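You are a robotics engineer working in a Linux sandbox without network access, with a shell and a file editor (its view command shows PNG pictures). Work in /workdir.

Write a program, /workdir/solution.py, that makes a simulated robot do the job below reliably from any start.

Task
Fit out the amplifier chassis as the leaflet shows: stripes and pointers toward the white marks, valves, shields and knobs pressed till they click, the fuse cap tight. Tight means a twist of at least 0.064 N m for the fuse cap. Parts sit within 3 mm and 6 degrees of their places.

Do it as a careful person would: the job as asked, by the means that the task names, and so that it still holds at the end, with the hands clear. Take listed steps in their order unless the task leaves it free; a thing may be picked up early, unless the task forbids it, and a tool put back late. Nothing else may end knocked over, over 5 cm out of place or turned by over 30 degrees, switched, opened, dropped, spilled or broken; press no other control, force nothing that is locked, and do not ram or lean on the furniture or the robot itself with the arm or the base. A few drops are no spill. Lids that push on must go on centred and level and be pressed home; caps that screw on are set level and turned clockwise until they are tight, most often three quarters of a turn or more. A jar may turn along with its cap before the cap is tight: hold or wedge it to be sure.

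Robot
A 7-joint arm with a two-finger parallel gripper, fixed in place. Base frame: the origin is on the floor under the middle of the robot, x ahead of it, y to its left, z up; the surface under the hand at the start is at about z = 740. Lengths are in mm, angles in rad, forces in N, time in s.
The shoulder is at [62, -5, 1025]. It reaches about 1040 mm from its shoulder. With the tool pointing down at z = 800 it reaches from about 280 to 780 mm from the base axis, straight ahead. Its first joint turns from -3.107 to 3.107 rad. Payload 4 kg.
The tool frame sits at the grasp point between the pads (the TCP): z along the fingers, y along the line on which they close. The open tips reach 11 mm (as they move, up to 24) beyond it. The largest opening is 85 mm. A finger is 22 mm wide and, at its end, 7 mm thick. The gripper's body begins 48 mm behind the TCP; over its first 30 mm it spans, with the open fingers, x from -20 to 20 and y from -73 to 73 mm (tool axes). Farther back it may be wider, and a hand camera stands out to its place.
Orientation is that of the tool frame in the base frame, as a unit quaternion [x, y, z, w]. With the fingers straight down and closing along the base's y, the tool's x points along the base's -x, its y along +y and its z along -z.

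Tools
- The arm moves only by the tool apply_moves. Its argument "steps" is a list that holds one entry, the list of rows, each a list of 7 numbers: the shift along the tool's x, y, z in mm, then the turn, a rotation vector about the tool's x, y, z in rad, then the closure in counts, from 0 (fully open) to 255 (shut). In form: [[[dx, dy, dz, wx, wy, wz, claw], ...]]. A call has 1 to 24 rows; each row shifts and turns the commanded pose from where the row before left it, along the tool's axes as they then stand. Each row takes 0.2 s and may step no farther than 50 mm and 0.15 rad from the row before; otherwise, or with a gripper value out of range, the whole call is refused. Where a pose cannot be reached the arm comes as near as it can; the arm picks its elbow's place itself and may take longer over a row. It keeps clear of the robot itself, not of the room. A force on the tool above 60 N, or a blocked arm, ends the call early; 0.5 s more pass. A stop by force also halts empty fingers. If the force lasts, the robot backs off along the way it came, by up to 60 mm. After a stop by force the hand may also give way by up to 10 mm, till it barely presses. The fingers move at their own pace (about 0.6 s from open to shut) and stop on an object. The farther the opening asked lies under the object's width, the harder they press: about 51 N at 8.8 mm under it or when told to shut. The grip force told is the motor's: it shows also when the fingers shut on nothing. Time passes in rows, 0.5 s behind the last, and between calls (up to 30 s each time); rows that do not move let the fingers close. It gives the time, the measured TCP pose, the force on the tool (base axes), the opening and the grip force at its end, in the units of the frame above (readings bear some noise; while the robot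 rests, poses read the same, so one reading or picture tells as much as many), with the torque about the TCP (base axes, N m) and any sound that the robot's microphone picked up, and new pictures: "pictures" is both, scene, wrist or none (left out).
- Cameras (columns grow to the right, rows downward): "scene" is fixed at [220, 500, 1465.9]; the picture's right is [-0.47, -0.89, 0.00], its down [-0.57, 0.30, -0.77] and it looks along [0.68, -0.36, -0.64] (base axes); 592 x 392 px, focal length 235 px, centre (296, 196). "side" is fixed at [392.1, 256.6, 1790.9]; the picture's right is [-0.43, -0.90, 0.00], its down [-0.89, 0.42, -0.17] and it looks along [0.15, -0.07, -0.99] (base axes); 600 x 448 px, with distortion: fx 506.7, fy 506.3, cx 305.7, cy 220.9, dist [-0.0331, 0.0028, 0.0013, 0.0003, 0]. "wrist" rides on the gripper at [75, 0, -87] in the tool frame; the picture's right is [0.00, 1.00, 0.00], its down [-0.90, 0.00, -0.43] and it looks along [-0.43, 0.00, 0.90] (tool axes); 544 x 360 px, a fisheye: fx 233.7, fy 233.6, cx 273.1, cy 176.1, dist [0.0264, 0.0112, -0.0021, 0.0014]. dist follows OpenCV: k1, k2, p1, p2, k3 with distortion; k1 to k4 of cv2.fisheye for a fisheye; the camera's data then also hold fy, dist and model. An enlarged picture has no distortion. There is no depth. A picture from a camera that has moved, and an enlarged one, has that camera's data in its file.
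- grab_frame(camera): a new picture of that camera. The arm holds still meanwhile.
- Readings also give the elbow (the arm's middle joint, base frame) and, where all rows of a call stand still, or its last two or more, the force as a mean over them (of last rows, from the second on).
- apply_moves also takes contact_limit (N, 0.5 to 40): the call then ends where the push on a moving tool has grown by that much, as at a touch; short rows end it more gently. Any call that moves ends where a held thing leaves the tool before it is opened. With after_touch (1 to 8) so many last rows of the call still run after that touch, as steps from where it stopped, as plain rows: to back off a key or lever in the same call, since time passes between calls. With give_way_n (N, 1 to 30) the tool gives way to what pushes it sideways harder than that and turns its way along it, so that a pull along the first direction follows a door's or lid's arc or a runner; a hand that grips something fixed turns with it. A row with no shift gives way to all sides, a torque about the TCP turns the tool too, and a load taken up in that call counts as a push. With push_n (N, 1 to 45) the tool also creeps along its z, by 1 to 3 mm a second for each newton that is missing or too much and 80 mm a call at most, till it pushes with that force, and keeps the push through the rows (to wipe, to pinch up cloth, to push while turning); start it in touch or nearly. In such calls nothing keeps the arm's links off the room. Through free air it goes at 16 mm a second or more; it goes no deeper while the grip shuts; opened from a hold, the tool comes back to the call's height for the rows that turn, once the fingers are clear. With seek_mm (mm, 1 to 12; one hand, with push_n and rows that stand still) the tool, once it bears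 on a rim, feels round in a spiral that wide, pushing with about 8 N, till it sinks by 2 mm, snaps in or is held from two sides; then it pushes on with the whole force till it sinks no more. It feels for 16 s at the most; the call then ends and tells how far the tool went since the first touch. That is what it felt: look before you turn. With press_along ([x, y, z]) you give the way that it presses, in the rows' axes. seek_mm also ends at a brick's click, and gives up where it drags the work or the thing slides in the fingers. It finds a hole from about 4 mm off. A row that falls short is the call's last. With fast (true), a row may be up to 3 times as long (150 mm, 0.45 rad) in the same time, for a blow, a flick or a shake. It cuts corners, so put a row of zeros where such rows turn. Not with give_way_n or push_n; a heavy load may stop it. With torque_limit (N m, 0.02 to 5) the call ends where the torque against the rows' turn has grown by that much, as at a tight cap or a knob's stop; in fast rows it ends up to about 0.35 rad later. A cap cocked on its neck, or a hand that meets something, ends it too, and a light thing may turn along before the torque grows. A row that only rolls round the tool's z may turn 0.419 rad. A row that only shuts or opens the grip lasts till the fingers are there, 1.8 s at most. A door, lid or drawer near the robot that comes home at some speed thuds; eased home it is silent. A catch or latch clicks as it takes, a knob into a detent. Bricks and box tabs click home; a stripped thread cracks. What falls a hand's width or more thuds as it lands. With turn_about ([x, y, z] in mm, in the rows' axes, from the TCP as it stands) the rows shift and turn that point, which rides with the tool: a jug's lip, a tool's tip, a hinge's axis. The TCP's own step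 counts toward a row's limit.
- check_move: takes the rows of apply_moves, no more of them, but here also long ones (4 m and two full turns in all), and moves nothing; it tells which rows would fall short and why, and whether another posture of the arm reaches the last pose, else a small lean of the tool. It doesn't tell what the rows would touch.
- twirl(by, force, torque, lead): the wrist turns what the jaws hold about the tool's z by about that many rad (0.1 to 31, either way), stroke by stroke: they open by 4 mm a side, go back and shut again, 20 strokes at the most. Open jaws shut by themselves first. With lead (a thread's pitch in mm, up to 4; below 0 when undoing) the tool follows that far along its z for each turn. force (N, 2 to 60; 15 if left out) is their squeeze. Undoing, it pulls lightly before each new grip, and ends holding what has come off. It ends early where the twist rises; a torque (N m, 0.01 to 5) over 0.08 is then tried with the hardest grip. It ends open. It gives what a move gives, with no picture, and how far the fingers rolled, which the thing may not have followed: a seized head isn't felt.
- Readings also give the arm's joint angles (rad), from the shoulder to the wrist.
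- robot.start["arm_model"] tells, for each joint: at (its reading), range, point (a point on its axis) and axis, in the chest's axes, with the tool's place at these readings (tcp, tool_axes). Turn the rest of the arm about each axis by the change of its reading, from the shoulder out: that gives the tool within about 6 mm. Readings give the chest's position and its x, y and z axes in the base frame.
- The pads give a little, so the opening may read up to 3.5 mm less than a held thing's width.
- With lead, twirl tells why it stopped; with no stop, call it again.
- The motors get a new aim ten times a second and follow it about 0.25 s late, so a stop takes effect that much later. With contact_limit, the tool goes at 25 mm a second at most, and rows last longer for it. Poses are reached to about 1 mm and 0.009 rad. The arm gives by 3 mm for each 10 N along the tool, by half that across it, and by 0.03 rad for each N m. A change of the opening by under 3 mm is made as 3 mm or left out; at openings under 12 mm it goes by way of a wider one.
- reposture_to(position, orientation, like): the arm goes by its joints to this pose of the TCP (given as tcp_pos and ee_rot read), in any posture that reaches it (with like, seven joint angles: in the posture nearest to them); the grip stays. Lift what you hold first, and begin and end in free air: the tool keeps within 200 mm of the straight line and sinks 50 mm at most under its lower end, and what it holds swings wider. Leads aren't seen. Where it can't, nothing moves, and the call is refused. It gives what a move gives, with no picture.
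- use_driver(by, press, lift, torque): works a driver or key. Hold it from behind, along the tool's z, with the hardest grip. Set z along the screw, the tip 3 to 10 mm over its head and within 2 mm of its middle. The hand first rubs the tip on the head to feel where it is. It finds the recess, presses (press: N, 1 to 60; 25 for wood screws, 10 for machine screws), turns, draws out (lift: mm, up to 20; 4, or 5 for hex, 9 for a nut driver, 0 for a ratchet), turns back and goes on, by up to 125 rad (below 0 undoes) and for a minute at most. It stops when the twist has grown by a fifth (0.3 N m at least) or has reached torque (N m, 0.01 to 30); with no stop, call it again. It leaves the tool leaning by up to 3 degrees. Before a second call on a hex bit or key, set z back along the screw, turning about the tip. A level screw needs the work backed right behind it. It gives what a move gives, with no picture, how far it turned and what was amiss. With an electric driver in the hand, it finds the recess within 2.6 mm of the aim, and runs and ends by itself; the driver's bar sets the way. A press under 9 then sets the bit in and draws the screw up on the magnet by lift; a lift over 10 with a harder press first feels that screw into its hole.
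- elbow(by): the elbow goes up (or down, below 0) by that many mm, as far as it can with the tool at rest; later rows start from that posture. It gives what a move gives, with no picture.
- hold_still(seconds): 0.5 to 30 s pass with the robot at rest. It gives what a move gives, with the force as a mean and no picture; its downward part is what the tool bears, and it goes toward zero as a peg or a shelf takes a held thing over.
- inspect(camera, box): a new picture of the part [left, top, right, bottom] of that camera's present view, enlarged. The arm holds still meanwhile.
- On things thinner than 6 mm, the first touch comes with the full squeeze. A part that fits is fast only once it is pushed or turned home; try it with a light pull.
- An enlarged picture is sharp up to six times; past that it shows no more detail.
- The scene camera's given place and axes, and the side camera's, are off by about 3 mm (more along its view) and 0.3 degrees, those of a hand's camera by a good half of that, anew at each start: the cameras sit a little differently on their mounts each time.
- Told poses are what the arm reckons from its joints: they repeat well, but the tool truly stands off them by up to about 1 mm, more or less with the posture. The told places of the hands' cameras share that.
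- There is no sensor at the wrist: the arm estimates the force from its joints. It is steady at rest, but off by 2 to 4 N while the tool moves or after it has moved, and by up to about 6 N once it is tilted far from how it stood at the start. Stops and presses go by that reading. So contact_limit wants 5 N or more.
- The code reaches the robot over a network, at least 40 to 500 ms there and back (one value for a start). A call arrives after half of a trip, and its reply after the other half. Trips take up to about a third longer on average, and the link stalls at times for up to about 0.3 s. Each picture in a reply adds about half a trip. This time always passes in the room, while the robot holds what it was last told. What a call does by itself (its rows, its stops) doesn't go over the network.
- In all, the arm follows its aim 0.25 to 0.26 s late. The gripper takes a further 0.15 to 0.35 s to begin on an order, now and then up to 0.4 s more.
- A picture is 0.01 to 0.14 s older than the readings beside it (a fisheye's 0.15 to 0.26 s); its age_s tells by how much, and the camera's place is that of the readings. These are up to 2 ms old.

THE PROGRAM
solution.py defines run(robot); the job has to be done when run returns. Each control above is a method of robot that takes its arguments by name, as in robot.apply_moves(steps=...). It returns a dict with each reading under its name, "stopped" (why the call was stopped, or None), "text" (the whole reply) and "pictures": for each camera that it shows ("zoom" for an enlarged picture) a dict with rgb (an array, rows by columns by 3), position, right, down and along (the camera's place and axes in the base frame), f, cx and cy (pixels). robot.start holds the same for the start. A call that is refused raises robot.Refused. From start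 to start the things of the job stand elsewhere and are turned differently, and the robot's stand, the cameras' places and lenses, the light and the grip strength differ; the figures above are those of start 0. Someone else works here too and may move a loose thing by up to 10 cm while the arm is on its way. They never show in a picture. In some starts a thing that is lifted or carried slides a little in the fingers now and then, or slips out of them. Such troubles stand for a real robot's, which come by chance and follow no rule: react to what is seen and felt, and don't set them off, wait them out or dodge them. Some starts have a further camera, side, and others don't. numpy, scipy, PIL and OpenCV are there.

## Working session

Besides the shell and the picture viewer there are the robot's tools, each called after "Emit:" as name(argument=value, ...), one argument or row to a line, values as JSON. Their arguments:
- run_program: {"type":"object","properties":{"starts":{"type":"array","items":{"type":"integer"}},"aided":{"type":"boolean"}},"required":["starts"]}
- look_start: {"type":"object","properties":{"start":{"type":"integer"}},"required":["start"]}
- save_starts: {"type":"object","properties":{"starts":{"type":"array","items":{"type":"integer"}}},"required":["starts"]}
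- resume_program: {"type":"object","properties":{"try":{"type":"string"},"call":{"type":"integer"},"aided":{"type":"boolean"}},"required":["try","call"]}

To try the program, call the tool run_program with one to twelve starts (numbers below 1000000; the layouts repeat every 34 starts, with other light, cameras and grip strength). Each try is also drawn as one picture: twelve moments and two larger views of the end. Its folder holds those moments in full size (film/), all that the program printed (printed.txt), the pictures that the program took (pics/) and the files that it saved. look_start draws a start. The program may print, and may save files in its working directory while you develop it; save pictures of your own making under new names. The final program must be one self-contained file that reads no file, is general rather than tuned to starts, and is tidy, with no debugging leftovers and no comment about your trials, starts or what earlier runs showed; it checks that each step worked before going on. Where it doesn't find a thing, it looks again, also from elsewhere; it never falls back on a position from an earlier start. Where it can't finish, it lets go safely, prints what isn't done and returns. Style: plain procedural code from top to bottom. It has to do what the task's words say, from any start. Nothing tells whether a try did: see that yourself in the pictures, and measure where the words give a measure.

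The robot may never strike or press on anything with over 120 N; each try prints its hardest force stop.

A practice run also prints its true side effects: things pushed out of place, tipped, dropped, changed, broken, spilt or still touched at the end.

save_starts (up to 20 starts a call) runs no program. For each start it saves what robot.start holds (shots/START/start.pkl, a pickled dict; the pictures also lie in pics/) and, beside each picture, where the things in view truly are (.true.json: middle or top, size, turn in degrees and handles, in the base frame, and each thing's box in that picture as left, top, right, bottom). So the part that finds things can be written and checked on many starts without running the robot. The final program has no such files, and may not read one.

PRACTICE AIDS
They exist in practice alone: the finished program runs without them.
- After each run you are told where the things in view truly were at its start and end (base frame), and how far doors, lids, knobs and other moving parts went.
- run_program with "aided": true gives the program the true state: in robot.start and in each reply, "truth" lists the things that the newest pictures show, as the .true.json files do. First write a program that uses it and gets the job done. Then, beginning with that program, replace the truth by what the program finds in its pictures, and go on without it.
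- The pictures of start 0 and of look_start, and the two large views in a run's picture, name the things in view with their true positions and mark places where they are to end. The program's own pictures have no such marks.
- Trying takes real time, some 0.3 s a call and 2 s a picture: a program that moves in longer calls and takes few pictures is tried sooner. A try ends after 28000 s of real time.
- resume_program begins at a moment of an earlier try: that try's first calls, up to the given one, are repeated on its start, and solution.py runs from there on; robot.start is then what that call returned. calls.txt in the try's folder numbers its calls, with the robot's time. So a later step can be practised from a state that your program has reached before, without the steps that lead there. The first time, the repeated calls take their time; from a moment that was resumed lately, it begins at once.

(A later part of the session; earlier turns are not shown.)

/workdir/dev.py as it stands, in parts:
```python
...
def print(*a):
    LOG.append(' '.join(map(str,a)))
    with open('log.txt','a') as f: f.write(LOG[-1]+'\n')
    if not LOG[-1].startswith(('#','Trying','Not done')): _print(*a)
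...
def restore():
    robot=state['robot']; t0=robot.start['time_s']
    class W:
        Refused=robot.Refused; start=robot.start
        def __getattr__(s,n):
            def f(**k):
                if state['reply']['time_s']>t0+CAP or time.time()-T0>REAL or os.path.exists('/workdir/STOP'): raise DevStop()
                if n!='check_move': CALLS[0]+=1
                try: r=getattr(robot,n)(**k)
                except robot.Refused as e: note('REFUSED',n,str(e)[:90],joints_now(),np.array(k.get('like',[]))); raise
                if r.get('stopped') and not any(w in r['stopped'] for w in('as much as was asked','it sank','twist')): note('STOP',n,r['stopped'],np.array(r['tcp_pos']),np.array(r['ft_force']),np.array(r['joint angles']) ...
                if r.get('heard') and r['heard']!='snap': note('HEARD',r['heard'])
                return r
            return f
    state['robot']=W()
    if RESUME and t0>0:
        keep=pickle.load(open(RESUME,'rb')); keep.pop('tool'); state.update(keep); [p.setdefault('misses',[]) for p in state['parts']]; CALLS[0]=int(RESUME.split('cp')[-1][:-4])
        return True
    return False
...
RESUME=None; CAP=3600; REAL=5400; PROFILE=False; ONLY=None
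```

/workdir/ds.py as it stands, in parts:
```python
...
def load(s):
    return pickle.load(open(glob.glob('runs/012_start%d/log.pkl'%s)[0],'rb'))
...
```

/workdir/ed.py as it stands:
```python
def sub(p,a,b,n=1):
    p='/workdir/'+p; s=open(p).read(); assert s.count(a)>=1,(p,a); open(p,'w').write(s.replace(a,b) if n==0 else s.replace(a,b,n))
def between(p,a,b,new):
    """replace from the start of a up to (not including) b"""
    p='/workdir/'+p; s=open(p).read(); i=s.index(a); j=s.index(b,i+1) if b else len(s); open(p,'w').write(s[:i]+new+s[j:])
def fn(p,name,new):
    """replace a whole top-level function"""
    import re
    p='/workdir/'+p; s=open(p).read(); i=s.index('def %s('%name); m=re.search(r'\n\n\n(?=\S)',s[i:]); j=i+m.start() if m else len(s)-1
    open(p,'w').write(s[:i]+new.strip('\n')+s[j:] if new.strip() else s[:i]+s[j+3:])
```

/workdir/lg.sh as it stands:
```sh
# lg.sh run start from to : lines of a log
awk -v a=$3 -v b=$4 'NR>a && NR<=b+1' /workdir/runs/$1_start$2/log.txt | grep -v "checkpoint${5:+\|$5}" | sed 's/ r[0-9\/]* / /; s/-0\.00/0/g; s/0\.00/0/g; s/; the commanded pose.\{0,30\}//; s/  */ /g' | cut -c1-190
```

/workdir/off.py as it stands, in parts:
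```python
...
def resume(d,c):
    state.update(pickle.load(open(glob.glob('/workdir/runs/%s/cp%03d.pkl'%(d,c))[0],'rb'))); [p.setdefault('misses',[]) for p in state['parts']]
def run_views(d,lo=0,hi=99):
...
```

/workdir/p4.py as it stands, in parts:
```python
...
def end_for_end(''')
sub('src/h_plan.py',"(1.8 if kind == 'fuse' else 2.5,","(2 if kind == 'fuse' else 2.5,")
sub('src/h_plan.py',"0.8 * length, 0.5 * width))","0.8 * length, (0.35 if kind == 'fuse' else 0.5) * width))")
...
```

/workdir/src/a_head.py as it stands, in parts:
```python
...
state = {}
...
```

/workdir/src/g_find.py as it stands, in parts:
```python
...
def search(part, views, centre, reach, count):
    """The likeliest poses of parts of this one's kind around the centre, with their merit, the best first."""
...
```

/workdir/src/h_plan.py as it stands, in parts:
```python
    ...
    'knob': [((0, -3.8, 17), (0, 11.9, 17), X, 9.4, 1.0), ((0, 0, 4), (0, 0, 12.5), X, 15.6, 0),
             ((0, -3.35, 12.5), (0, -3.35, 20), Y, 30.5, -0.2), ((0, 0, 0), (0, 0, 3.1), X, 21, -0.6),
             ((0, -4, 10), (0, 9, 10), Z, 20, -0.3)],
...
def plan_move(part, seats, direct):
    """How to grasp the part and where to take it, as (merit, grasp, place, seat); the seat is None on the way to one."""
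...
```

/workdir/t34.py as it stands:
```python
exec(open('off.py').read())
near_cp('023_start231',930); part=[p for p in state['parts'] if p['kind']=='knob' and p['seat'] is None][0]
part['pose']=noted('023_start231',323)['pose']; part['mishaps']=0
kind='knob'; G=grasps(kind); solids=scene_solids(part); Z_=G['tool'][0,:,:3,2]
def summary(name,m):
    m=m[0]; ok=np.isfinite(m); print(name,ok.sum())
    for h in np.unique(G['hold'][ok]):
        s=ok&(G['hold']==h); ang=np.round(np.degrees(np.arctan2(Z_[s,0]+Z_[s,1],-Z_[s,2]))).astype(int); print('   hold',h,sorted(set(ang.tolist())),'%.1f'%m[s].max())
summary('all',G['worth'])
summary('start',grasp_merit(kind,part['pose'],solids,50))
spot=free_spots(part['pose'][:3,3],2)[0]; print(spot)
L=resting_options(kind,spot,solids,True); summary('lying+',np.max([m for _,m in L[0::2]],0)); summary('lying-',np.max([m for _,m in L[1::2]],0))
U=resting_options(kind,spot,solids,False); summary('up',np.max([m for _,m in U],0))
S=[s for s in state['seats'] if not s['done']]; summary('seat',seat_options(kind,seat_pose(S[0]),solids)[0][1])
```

```bash
cd /workdir; export OMP_NUM_THREADS=1 OPENBLAS_NUM_THREADS=1; python3 - <<'E'
exec(open('ed.py').read())
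sub('src/h_plan.py',"((0, -3.35, 12.5), (0, -3.35, 20), Y, 30.5, -0.2)","((0, -3.35, 12.5), (0, -3.35, 17.5), Y, 30.5, -0.1)")
sub('dev.py',"        keep=pickle.load(open(RESUME,'rb'));","        R=min(RESUME.split(','),key=lambda f:np.linalg.norm(pickle.load(open(f,'rb'))['tool']-state['tool']))\n        keep=pickle.load(open(R,'rb'));")
sub('dev.py',"int(RESUME.split('cp')","int(R.split('cp')")
E
cat > cpcall.py <<'E'
import sys,re
# cpcall.py run_start:c ... -> the checkpoint at or before c, and its number in calls.txt
out=[]
for a in sys.argv[1:]:
    d,c=a.split(':'); d=d.replace('_','_start'); L=open('/workdir/runs/%s/log.txt'%d).read()
    c=max(int(x) for x in re.findall(r' c(\d+) t\d+ \S+ checkpoint',L) if int(x)<=int(c))
    n=c-sum(int(x)<=c for x in re.findall(r' c(\d+) t\d+ \S+ REFUSED',L))
    line=[l for l in open('/workdir/runs/%s/calls.txt'%d) if l.startswith('%d '%n)]
    print(d,'cp',c,'call',n,line[0].strip(),re.search(r' c%d (t\d+) \S+ checkpoint'%c,L)[1],file=sys.stderr); out.append('/workdir/runs/%s/cp%03d.pkl'%(d,c))
print(','.join(out))
E
cat >> t34.py <<'E'
t=time.time(); pl=plan_move(part,S,False); T=G['tool'][pl[1]]; print(pl[0],G['hold'][pl[1][1]],T[:3,3],T[:3,2],(pl[2]@T)[:3,2],pl[2][:3,2],time.time()-t)
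E
python3 t34.py; python3 cpcall.py 023_208:687 023_231:683 023_214:626;  n=$(grep -n "plan knob" runs/023_start216/log.txt | head -1 | cut -d: -f1); sh lg.sh 023 216 $((n-1)) 500 'lean\|refit\|sweep\|candidate\|still\|poised\|chassis' | cut -c1-130 | head -40; grep -B3 -A3 STOP runs/023_start208/log.txt | cut -c1-220
```

```text
all 1116
   hold 0 [-165, -150, -135, -120, -90, -75, -60, -45, -30, -15, 0, 15, 30, 45, 60, 75] 2.7
   hold 1 [-180, -165, -150, -135, -120, -105, -90, -75, -60, -45, -30, -15, 0, 15, 30, 45, 60, 75, 90, 105, 120, 135, 150, 165] 1.6
   hold 2 [-165, -150, -135, -120, -105, -90, -75, -60, -45, -30, -15, 0, 15, 30, 45, 60, 75, 90, 105, 120, 135, 150, 165, 180] 1.3
   hold 3 [-180, -165, -150, -135, -120, -105, -90, -75, -60, -45, -30, -15, 0, 15, 30, 45, 60, 75, 90, 105, 120, 135, 150, 165] 0.7
   hold 4 [-90, 90] 1.5
start 42
   hold 1 [-180, -165, -150, -135] -0.4
   hold 2 [-165, 165, 180] -1.5
   hold 3 [-180, -165, -150, -135] 0.0
[405.99 221.93 739.07]
lying+ 59
   hold 2 [30, 45, 60, 75, 90, 105, 120, 135, 150, 165] 0.0
   hold 4 [90] -1.2
lying- 59
   hold 2 [-165, -150, -135, -120, -105, -90, -75, -60, -45, -30] 0.0
   hold 4 [-90] -1.2
up 229
   hold 0 [-75, -60, -45, -30, -15, 0, 15, 30, 45, 60, 75] 0.0
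   hold 1 [-75, -60, -15, 15, 60, 75] -0.8
   hold 2 [-75, -60, -45, -30, -15, 0, 15, 30, 45, 60, 75] 0.0
seat 70
   hold 0 [-15, 0, 15, 30, 45] -0.7
   hold 2 [-45, 0, 15] -0.7
/workdir/runs/023_start208/cp671.pkl,/workdir/runs/023_start231/cp683.pkl,/workdir/runs/023_start214/cp618.pkl
#240 c591 t1194 plan knob 1.47 0,114 <0.0 11.5 36.0 z(0 -0.26 -0.97) yaw-90.0> 90,-35
#242 c601 t1208 gripped knob 10.30 9.40
#243 c604 t1211 STOP reposture_to the held thing left the tool.9 -273.3 868. ] [0.4 0.9 1.4] [-0.49 0.84 -0.03 1.18 -0.11 0.9 0.5 
#244 c604 t1211 HEARD thud
Trying again: the knob slipped out of the fingers.
#251 c623 t1257 examine knob 0.62 <636.5 -291.0 751.3 z(-0.94 -0.16 -0.31) yaw-172.7>
#253 c630 t1275 examine knob 0.39 <647.5 -298.7 751.0 z(0.93 -0.32 -0.20) yaw96.0>
#254 c630 t1275 plan knob -1.20 0,466 <21.2 -3.4 10.4 z(-0.97 0 0.26) yaw0.0> None
#256 c640 t1316 gripped knob 30.80 30.50
#257 c643 t1324 grip knob [0.21 0.26 0.26] 0 66.14 <-0.3 0.1 -0.2 z(0 0 1.00) yaw0.0> <542.6 -272.9 780.6 z(0.49 0.85 -0.21) yaw61
#258 c645 t1329 put down -0.53 [0.0, 1.8, 2.0]
#259 c656 t1355 examine knob 0.59 <543.6 -270.8 750.1 z(0.48 0.85 -0.21) yaw57.9>
#261 c656 t1355 plan knob -1.63 0,498 <20.0 -3.4 25.3 z(-0.71 0 -0.71) yaw0.0> None
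#263 c665 t1385 gripped knob 30.80 30.50
#264 c671 t1396 grip knob [0.16 0.26 0.17] 1 76.62 <-3.4 -0.1 -0.2 z(0.04 0 1.00) yaw-0.0> <495.4 -100.4 769.3 z(0.02 -0.03 1.00) 
#265 c673 t1400 put down 1.02 [3.1, 2.1, 3.0]
#266 c683 t1417 examine knob 0.53 <500.4 -106.4 739.7 z(-0.01 -0.02 1.00) yaw-60.9>
#268 c683 t1417 plan knob 1.22 0,102 <0.0 4.2 39.0 z(0 0 -1.00) yaw90.0> 90,-35
#270 c692 t1436 gripped knob 10.30 9.40
#271 c696 t1446 grip knob [0.27 0.28 0.27] 0 33.88 <-0.0 -1.0 0.6 z(0 0 1.00) yaw-0.0> <483.0 -371.2 826.8 z(0 0 1.00) yaw132.1>
#274 c701 t1453 touched 2.97 [-0.15 0.4 ]
#279 c706 t1459 height True <0.3 -0.6 1.5 z(0.01 0 1.00) yaw-0.2>
#281 c709 t1463 push [-54.71 -19.25 -0.01] <680.4 -311.5 768.7 z(-0.10 -0.22 -0.97) yaw-69.8>
#282 c717 t1477 pushed None [-54.06 -19.32 0.08]
#287 c737 t1523 examine knob 0.48 <645.5 -293.4 751.0 z(0.77 -0.60 -0.22) yaw83.1>
#288 c737 t1523 push [-56.76 -11.94 -0.01] <674.9 -311.6 769.0 z(-0.13 -0.20 -0.97) yaw-77.3>
#289 c745 t1542 pushed None [-56.95 -12.32 0.59]
#294 c765 t1588 examine knob 0.42 <643.3 -289.1 751.1 z(0.56 -0.80 -0.22) yaw66.8>
#295 c765 t1588 plan knob -3.41 0,1033 <-21.9 10.3 10.0 z(0.97 -0.26 0) yaw75.0> None
#297 c775 t1628 gripped knob 19.90 20
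#298 c779 t1636 grip knob [0.25 0.25 0.23] 0 88.38 <-0.4 -0.4 -0.0 z(0 0 1.00) yaw-0.0> <543.8 -271.5 791.0 z(0.49 0.84 -0.21) yaw
#299 c781 t1641 put down 1.16 [0.3, 0.4, 0.7]
#300 c793 t1663 examine knob 0.55 <542.5 -271.7 750.0 z(0.50 0.84 -0.20) yaw-116.9>
#302 c793 t1663 plan knob -1.80 0,340 <-16.9 -3.4 29.0 z(0.50 0 -0.87) yaw180.0> None
#304 c801 t1689 met [ 3.63 -1.48 -14.29] [5.4, -1.7, -1.0]
#305 c803 t1691 met [ 4.74 -1.44 -10.96] [6.1, -2.5, 1.4]
#306 c816 t1716 examine knob 0.51 <542.7 -272.0 750.1 z(0.49 0.85 -0.20) yaw-117.0>
Trying again: the hand met something on its way to the knob.
#309 c817 t1718 plan knob -4.39 0,340 <-16.9 -3.4 29.0 z(0.50 0 -0.87) yaw180.0> None
#311 c824 t1747 met [ 3.78 -1.51 -13.79] [4.3, -1.5, -1.4]
#392 c1315 t2701 r2694/453 examine fuse 0.58 <398.5 456.2 742.7 z(0.29 -0.96 0.00) yaw-162.3>
#393 c1315 t2701 r2708/466 plan fuse -5.35 7,125 <-23.8 -6.4 27.3 z(0.93 0.25 -0.26) yaw-165.0> None
#394 c1318 t2723 r2722/466 still there fuse 0.39 0.25 <398.4 456.4 742.6 z(0.29 -0.96 0.00) yaw-162.2>
#395 c1324 t2728 r2726/466 STOP apply_moves stopped in row 1: the force on the tool passed its limit at 60 N (the readings are from af [406.1 430.  770.6] [ 2.3 -2.5  4.3] [ 0.73  0.82 -0.06  1.64 -0.33  0.58  1.37]
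#396 c1324 t2730 r2726/466 gripped fuse 0.00 6.30
#397 c1336 t2751 r2741/468 examine fuse 0.34 <413.2 431.3 740.7 z(-0.28 0.93 0.22) yaw2.1>
Trying again: the fingers did not close on the fuse as planned.Traceback (most recent call last):
  File "/workdir/t34.py", line 15, in <module>
    t=time.time(); pl=plan_move(part,S,False); T=G['tool'][pl[1]]; print(pl[0],G['hold'][pl[1][1]],T[:3,3],T[:3,2],(pl[2]@T)[:3,2],pl[2][:3,2],time.time()-t)
                                                           ~~^^^
TypeError: 'NoneType' object is not subscriptable
023_start208 cp 671 call 666 666 1211.7 s apply_moves t1212
023_start231 cp 683 call 680 680 1426.2 s apply_moves t1426
023_start214 cp 618 call 612 612 1340.4 s apply_moves t1340
```

```bash
cd /workdir; ls; wc -l src/*.py; cat mk.sh; cat t34.py
```

```text
__pycache__
body.py
calib1.py
calib2.py
col.py
cpcall.py
dev.py
ds.py
e2.py
e3.py
e_lib.py
ed.py
exp1.py
gather.py
lg.sh
lib0.py
mk.sh
nsheet.py
off.py
p1.py
p2.py
p3.py
p4.py
pics
rect.py
runs
shape.py
shape2.py
sheet.py
shots
solution.py
src
src_bak_017
src_bak_019
src_bak_020
src_bak_022
src_bak_023
start0
summ.py
t1.py
t10.py
t11.py
t12.py
t13.py
t14.py
t15.py
t16.py
t17.py
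t18.py
t2.py
t20.py
t21.py
t22.py
t23.py
t24.py
t25.py
t26.py
t27.py
t28.py
t29.py
t3.py
t30.py
t31.py
t32.py
t33.py
t34.py
t4.py
t5.py
t6.py
t7.py
t8.py
t9.py
tmp
touch.py
x1.py
x2.py
x_cal.py
    79 src/a_head.py
   114 src/b_shapes.py
   178 src/b_views.py
   125 src/c_arm.py
   192 src/d_moves.py
    73 src/e_camera.py
   243 src/f_fit.py
   480 src/g_find.py
   254 src/h_plan.py
   437 src/i_work.py
  2175 total
cat src/*.py dev.py > solution.py
[ -n "$1" ] && echo "RESUME='$1'" >> solution.py
[ -n "$2" ] && cat $2 >> solution.py
python3 -m py_compile solution.py
exec(open('off.py').read())
near_cp('023_start231',930); part=[p for p in state['parts'] if p['kind']=='knob' and p['seat'] is None][0]
part['pose']=noted('023_start231',323)['pose']; part['mishaps']=0
kind='knob'; G=grasps(kind); solids=scene_solids(part); Z_=G['tool'][0,:,:3,2]
def summary(name,m):
    m=m[0]; ok=np.isfinite(m); print(name,ok.sum())
    for h in np.unique(G['hold'][ok]):
        s=ok&(G['hold']==h); ang=np.round(np.degrees(np.arctan2(Z_[s,0]+Z_[s,1],-Z_[s,2]))).astype(int); print('   hold',h,sorted(set(ang.tolist())),'%.1f'%m[s].max())
summary('all',G['worth'])
summary('start',grasp_merit(kind,part['pose'],solids,50))
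spot=free_spots(part['pose'][:3,3],2)[0]; print(spot)
L=resting_options(kind,spot,solids,True); summary('lying+',np.max([m for _,m in L[0::2]],0)); summary('lying-',np.max([m for _,m in L[1::2]],0))
U=resting_options(kind,spot,solids,False); summary('up',np.max([m for _,m in U],0))
S=[s for s in state['seats'] if not s['done']]; summary('seat',seat_options(kind,seat_pose(S[0]),solids)[0][1])
t=time.time(); pl=plan_move(part,S,False); T=G['tool'][pl[1]]; print(pl[0],G['hold'][pl[1][1]],T[:3,3],T[:3,2],(pl[2]@T)[:3,2],pl[2][:3,2],time.time()-t)
```

```bash
cd /workdir; cat src/h_plan.py
```

```text
# ---------------------------------------------------------------- choosing grasps

# lines on a part along which the pads can bear: both ends, the way they close, the width there, and a preference
HOLDS = {
    'rectifier': [((0, 0, 58), (0, 0, 75), X, 38.4, 0), ((0, 0, 11), (0, 0, 32), X, 31.4, 0)],
    'power': [((0, 0, 35), (0, 0, 77), X, 28.6, 0), ((0, 0, 11), (0, 0, 32), X, 31.4, -0.2)],
    'preamp': [((0, 0, 9), (0, 0, 49), X, 20.8, 0), ((-4, 0, 30.5), (4, 0, 30.5), Z, 61, -1.5)],
    'shield': [((0, 0, 0), (0, 0, 64), X, 27.4, 0), ((-10, 0, 32.5), (10, 0, 32.5), Z, 65, -0.7)],
    'fuse': [((0, 0, 20), (0, 0, 32), X, 6.3, 0), ((0, 0, 0), (0, 0, 20), X, 6.3, -1)],
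    'cap': [((0, 0, 0), (0, 0, 17), X, 18.3, 0), ((-7, 0, 9), (7, 0, 9), Z, 18, -0.5)],
    'knob': [((0, -3.8, 17), (0, 11.9, 17), X, 9.4, 1.0), ((0, 0, 4), (0, 0, 12.5), X, 15.6, 0),
             ((0, -3.35, 12.5), (0, -3.35, 17.5), Y, 30.5, -0.1), ((0, 0, 0), (0, 0, 3.1), X, 21, -0.6),
             ((0, -4, 10), (0, 9, 10), Z, 20, -0.3)],
}
ROLLS = spin(np.arange(24) * 15 * DEG)


def hold_options(kind, a, b, across, width):
    """Tool poses (in the part's frame) that put the pads on a line, and how firmly each holds."""
    a, b = np.array(a, float), np.array(b, float)
    length, along, tip = np.linalg.norm(b - a), unit(b - a), tip_reach(width)
    normal = np.cross(across, along)
    leans = np.arange(0, 360 if kind == 'knob' else 181, 15) * DEG
    lean, flip, bite, slide = grid(leans, (1, -1), (2 if kind == 'fuse' else 2.5, 4.5, 7.5, 11, 16), np.arange(-16, length + 16)).T
    inward = np.where(np.sin(lean) < -0.01, -1, 1)[:, None] * normal
    axes = axes_from(flip[:, None] * across, np.sin(lean)[:, None] * normal - np.cos(lean)[:, None] * along)
    tools = pose(a + slide[:, None] * along + (bite - 11 * abs(np.cos(lean)))[:, None] * inward - tip * axes[:, :, 2], axes)
    stations = np.arange(0.25, length, 0.5)
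    local = carry(inverse(tools), a + stations[:, None] * along)
    touch = (abs(local[..., 0]) < 10.5) & (local[..., 2] < tip - 0.5) & (local[..., 2] > tip - 35)
    contact = touch.sum(1) / 2
    centres, radii, is_end = hand_spheres(width + 3)
    good = np.flatnonzero((contact >= min(9, 0.8 * length, (0.35 if kind == 'fuse' else 0.5) * width)) & ((abs(np.sin(lean)) > 0.1) | (bite == 11)))
    good = good[clearance(tools[good], centres, radii + 2.5 * ~is_end, SOLIDS[kind]) > 0.3]
    firm = np.minimum(contact, 24) / 20 + np.minimum(bite, 9) / 8
    leading = np.where(np.cos(lean) > -0.01, np.argmax(touch, 1), np.argmax(touch[:, ::-1], 1)) / 2
    bucket = np.c_[lean, flip, bite, (leading + 0.1) // max(length / 4, 2.5)]
    good = good[np.argsort(-firm[good] + 0.001 * abs(slide[good] - length / 2), kind='stable')]
    good = good[np.unique(bucket[good], axis=0, return_index=True)[1]]
    return tools[good], firm[good]


def side_view(kind, grips):
    """How far off its axis the hand's camera sees a part that is held like this."""
    rays = carry(inverse(grips), state['eye'][:3, 3]) - 0.3 * LENGTH[kind] * Z
    return np.arccos(abs(unit(rays)[..., 2]))


def grasps(kind):
    """All the grasps of a kind of part, in rows that differ by a roll about its axis: tool poses, holds, widths and worth."""
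    if kind not in state['grasps']:
        options = [hold_options(kind, *hold[:4]) for hold in HOLDS[kind]]
        tools = pose(axes=ROLLS[:1 if kind == 'knob' else None, None]) @ np.concatenate([T for T, _ in options])
        hold = np.concatenate([np.full(len(T), i) for i, (T, _) in enumerate(options)])
        width, liking = np.array([entry[3:] for entry in HOLDS[kind]])[hold].T
        worth = np.tile(np.concatenate([firm for _, firm in options]) + liking, (len(tools), 1))
        if LENGTH[kind] > 30:
            worth -= np.clip((42 * DEG - side_view(kind, inverse(tools[0]))) / (24 * DEG), 0, 1)
        if kind in STRIPED:
            worth += np.clip(-2 * unit(carry(tools, state['eye'][:3, 3]) * (1, 1, 0))[..., 1] - 0.6, 0, 1)
        if kind == 'knob':
            worth -= 0.13 * np.maximum(abs(carry(inverse(tools), 15 * Z)[..., 0]) - 5, 0)
        state['grasps'][kind] = dict(tool=tools, hold=hold, width=width, worth=worth)
    return state['grasps'][kind]


def hand_room(tools, width, solids):
    """The least gap around the hand at these poses and on its way to them."""
    centres, radii, is_end = hand_spheres(width)
    behind = np.vstack([(centres - back * Z)[is_end | (centres[:, 0] > 40)] for back in (20, 45)])
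    sizes = radii + 3.0 * ~is_end
    return clearance(tools, np.vstack([centres, behind]), np.r_[sizes, np.tile(sizes[is_end | (centres[:, 0] > 40)], 2)],
                     solids, 6.0, 0.0)


def grasp_merit(kind, place, solids, rise, wanted=True):
    """For each grasp of a part at that place, how good it is there: 0 at best, -inf where the hand or the arm can't be."""
    table = grasps(kind)
    tools = place @ table['tool']
    merit = np.where((tools[..., 2, 2] < 0.1) & wanted, -4 * np.clip(tools[..., 2, 2] + 0.49, 0, 0.4), -np.inf)
    for width in np.unique(table['width']):
        for spare, weight in ((0, 0.15), (5, 0.15), (12, 0.06)):
            some = np.isfinite(merit) & (table['width'] == width)
            gaps = hand_room(tools[some], min(width + spare, 85), solids)
            merit[some] += np.where((gaps > 0.8) | (spare > 5), weight * (np.maximum(gaps, -3) - 6), -np.inf)
    some = np.isfinite(merit)
    merit[some] += best_joints(tools[some], solids, rise)[1]
    return merit


def variants(kind, place, merit, free):
    """The place and the grasps' merit there, for each roll about the part's axis if that is free."""
    if not free or kind == 'knob':
        return [(place, merit)]
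    return [(place @ pose(axes=roll), np.roll(merit, -k, 0)) for k, roll in enumerate(ROLLS)]


def seat_options(kind, seat, solids):
    merit = grasp_merit(kind, seat, solids, ENTRY[kind] + 30)
    merit -= angle_between(-grasps(kind)['tool'][..., :3, 2], Z) * (0.9 if kind in ('knob', 'cap', 'fuse') else 0.5)
    return variants(kind, seat, merit, kind not in KEYED)


def free_spots(near, count):
    """Bare places on the table, within easy reach, where a part can be put down."""
    points = state['bare']
    room = np.min([distance(points + 5 * Z, solid) for solid in scene_solids()[1:]], 0)
    room = np.minimum(room, inside_table(points) - 20)
    cost = (np.linalg.norm(points - near, axis=1) + 4 * np.maximum(abs(np.linalg.norm((points - state['shoulder'])[:, :2], axis=1) - 490) - 70, 0)
            + 8 * np.maximum(130 - room, 0))
    spots = []
    while len(spots) < count and np.isfinite(cost).any():
        spots.append(points[np.argmin(cost)])
        cost[np.linalg.norm(points - spots[-1], axis=1) < 130] = np.inf
    return spots


def resting_options(kind, spot, solids, lying):
    """The ways a part can be put down at a spot, upright or lying: its pose and each grasp's merit there."""
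    if lying:
        ways = [R @ spin(side * LYING[kind], Y) for R in ROLLS[::2] for side in ((1, -1) if kind == 'knob' else (1,))]
    else:
        ways = {'knob': ROLLS[::2], 'fuse': []}.get(kind, ROLLS[:1])
    options = []
    for R in ways:
        place = pose(spot - (skin(kind) @ R.T)[:, 2].min() * Z - R @ middle_of(kind) * (1, 1, 0), R)
        options += variants(kind, place, grasp_merit(kind, place, solids, 50), True)
    return options


def best_move(start, options, bonus=0):
    """The best grasp that suits both the start and one of the options: merit, grasp and place."""
    merits = np.array([(start + merit).max() for _, merit in options]) + bonus
    place, merit = options[np.argmax(merits)]
    return merits.max(), np.unravel_index(np.argmax(start + merit), start.shape), place


def is_open(seat, part):
    """Whether no other loose part is in the way at the seat."""
    points = carry(seat_pose(seat), skin(seat['kind']))
    return all(distance(points, solid).min() > 1 for other in located() if other is not part and other['seat'] is None
               for solid in solids_of(other))


def plan_move(part, seats, direct):
    """How to grasp the part and where to take it, as (merit, grasp, place, seat); the seat is None on the way to one."""
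    kind, solids = part['kind'], scene_solids(part)
    worth, unread = grasps(kind)['worth'], kind in STRIPED and not part['marked']
    seats = [seat for seat in seats if seat['kind'] == kind and is_open(seat, part)]
    if direct and (unread or not seats):
        return None
    ends = [seat_options(kind, seat_pose(seat), solids) for seat in seats]
    if kind == 'fuse' and ends and not stands(part):
        part['pose'] = max(part['pose'], end_for_end(kind, part['pose']),
                           key=lambda place: best_move(grasp_merit(kind, place, solids, 50) + worth, ends[0])[0])
    start = grasp_merit(kind, part['pose'], solids, 50) + worth - part['mishaps'] * state['dice'].random(worth.shape[1])
    misses = sum(np.sum((part['pose'] @ grasps(kind)['tool'])[..., :3, :3] * axes, (-1, -2)) > 2.9 for axes in part['misses'])
    start -= np.where(misses < 2, 1.5 * misses, np.inf)
    if not np.isfinite(start).any():
        return None
    if direct:
        moves = [(*best_move(start, options), seat) for options, seat in zip(ends, seats)]
        best = max(moves, key=lambda entry: entry[0])
        return best if np.isfinite(best[0]) else None
    spots = free_spots(part['pose'][:3, 3], 2)
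    rests = [option for spot in spots for option in resting_options(kind, spot, solids, False)]
    onward = np.max([merit for options in ends for _, merit in options], 0) if ends and not unread else 0
    for stage in range(3):
        if stage == 1:
            rests += [option for spot in spots for option in resting_options(kind, spot, solids, True)]
        if rests:
            bonus = np.array([(merit + onward + worth).max() for _, merit in rests])
            if kind in STRIPED:
                bonus += [0.5 * place[:2, 1] @ unit((place[:3, 3] - state['shoulder'])[:2]) for place, _ in rests]
            if unread and stage < 2:
                bonus[[place[2, 2] < 0.9 for place, _ in rests]] = -np.inf
            best = best_move(start, rests, bonus)
            if np.isfinite(best[0]):
                return (*best, None)
            if stage:
                onward = np.max([merit + extra for (_, merit), extra in zip(rests, bonus)], 0)
    return None


def tip_poses(points, yaw):
    """Tool poses, upright or leaning, that put the lowest edge of the shut finger tips at the points; and their merit."""
    lean, bearing, roll = grid(np.array([0, 14, 28, 42]) * DEG, np.arange(8) * 45 * DEG, np.arange(12) * 30 * DEG)[7 * 12:].T
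    axes = turn(lean[:, None] * heading(yaw + bearing)) @ spin(yaw + roll) @ spin(np.pi, X)
    edge = np.c_[-np.clip(10 * axes[:, 2, :2], -1, 1) * (10.5, 6.5), np.full(len(axes), tip_reach(0))]
    tools = pose(points[:, None] - (axes @ edge[..., None])[..., 0], axes)
    return tools, np.broadcast_to(-1.5 * lean - 0.7 * abs(np.sin(2 * roll)), tools.shape[:2]).copy()


def push_ways(part, fixed):
    """Directions and distances that bring a wedged part into the open, the best first."""
    points, middle = skin(part['kind']), centre_of(part)
    ways = heading(np.arange(48) * 7.5 * DEG) @ state['chassis']['pose'][:3, :3].T
    lengths, foot = np.arange(0, 170, 10), carry(part['pose'], points)[:, 2].min()
    shifts = ways[:, None] * lengths[:, None]
    gaps = clearance(shifted(part['pose'], shifts.reshape(-1, 3) + 3 * Z), points, np.zeros(len(points)), fixed[1:], 5.0, -20)
    gaps, ends = gaps.reshape(48, -1), middle + shifts
    tall = [solid for solid in scene_solids(part)[1:] if distance(np.r_[solid[0][:2, 3], foot + 3], solid) < 0 or solid[0][2, 3] > foot]
    room = sum(np.minimum(np.min([distance(ends + up * Z, solid) for solid in tall], 0) / enough, 1) for up, enough in ((0, 50), (50, 80)))
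    cost = 0.35 * lengths - 100 * room + 0.6 * np.maximum(np.linalg.norm((ends - state['shoulder'])[..., :2], axis=-1) - 660, 0)
    cost += 15 * part['mishaps'] * state['dice'].random((48, 1))
    cost[(np.minimum.accumulate(gaps, 1) < min(gaps[0, 0], 0) - 2) | (lengths < 20) | (inside_table(ends + 80 * ways[:, None]) < 0)] = np.inf
    return [(ways[i], lengths[np.argmin(cost[i])]) for i in np.argsort(cost.min(1)) if np.isfinite(cost[i].min())]


def plan_push(part):
    """Where the shut fingers start, and the shift that pushes a wedged part into the open; or None."""
    solids, own, middle = scene_solids(), solids_of(part), centre_of(part)
    fixed = scene_solids(*[other for other in located() if other['seat'] is None and not stands(other)], part)
    points = carry(part['pose'], skin(part['kind'])) - middle
    centres, radii, is_end = hand_spheres(0)
    for way, length in push_ways(part, fixed)[:24]:
        across = np.cross(Z, way)
        back, side, up = grid((17, 32, 60), (0, 0.3, -0.3, 0.6, -0.6), (2.5, 6, 11)).T
        level = middle + (side * (points @ across).max())[:, None] * across
        touch = level + (first_hit(level - 150 * way, np.tile(way, (len(level), 1)), own).clip(0, 150) - 150)[:, None] * way
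        starts = touch - back[:, None] * way
        starts[:, 2] = middle[2] + np.minimum(points[:, 2].min() + up, -1)
        tools, merit = tip_poses(starts, np.arctan2(way[1], way[0]))
        travels = np.repeat(back + length - 9, tools.shape[1])
        tools, merit = tools.reshape(-1, 4, 4), (merit - (2 * abs(side) + back / 50 + up / 15)[:, None]).ravel()
        gaps = hand_room(tools, 0, solids)
        for share in np.linspace(1, 0.1, 10):
            some = np.flatnonzero(gaps > 1.2)
            along = shifted(tools[some], share * travels[some, None] * way)
            gaps[some] = np.minimum(gaps[some], clearance(along, centres, radii + 3.0 * ~is_end, fixed, 6.0, 0.0))
        some = np.flatnonzero(gaps > 1.2)
        joints, ease = best_joints(tools[some], solids, 30)
        for i in np.argsort(-(merit[some] + 0.25 * gaps[some] + ease))[:min(np.isfinite(ease).sum(), 40)]:
            postures, slack = joints_like(shifted(tools[some[i]], travels[some[i]] * way), joints[i])
            if slack[0] > 0.06 and abs(postures[0] - joints[i]).max() < 1:
                return tools[some[i]], travels[some[i]] * way
    return None


def stands(part):
    return abs(part['pose'][2, 2]) > 0.97


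def seat_pose(seat):
    return state['chassis']['pose'] @ pose([*seat['at'], {'fuse': 2, 'cap': 20}.get(seat['kind'], 0)])


KEYED = ('rectifier', 'power', 'knob')
# the heights of a part's foot at which it meets its seat, and below which it has found its way in
ENTRY = dict(rectifier=12, power=12, preamp=8, shield=61, fuse=18, cap=11, knob=14)
ENTERED = dict(rectifier=8.2, power=8.2, preamp=4.3, shield=4.5, fuse=7, cap=3.5, knob=7)
LYING = dict(rectifier=87 * DEG, power=91.5 * DEG, preamp=90 * DEG, shield=90 * DEG, fuse=90 * DEG, cap=90 * DEG, knob=102 * DEG)
```

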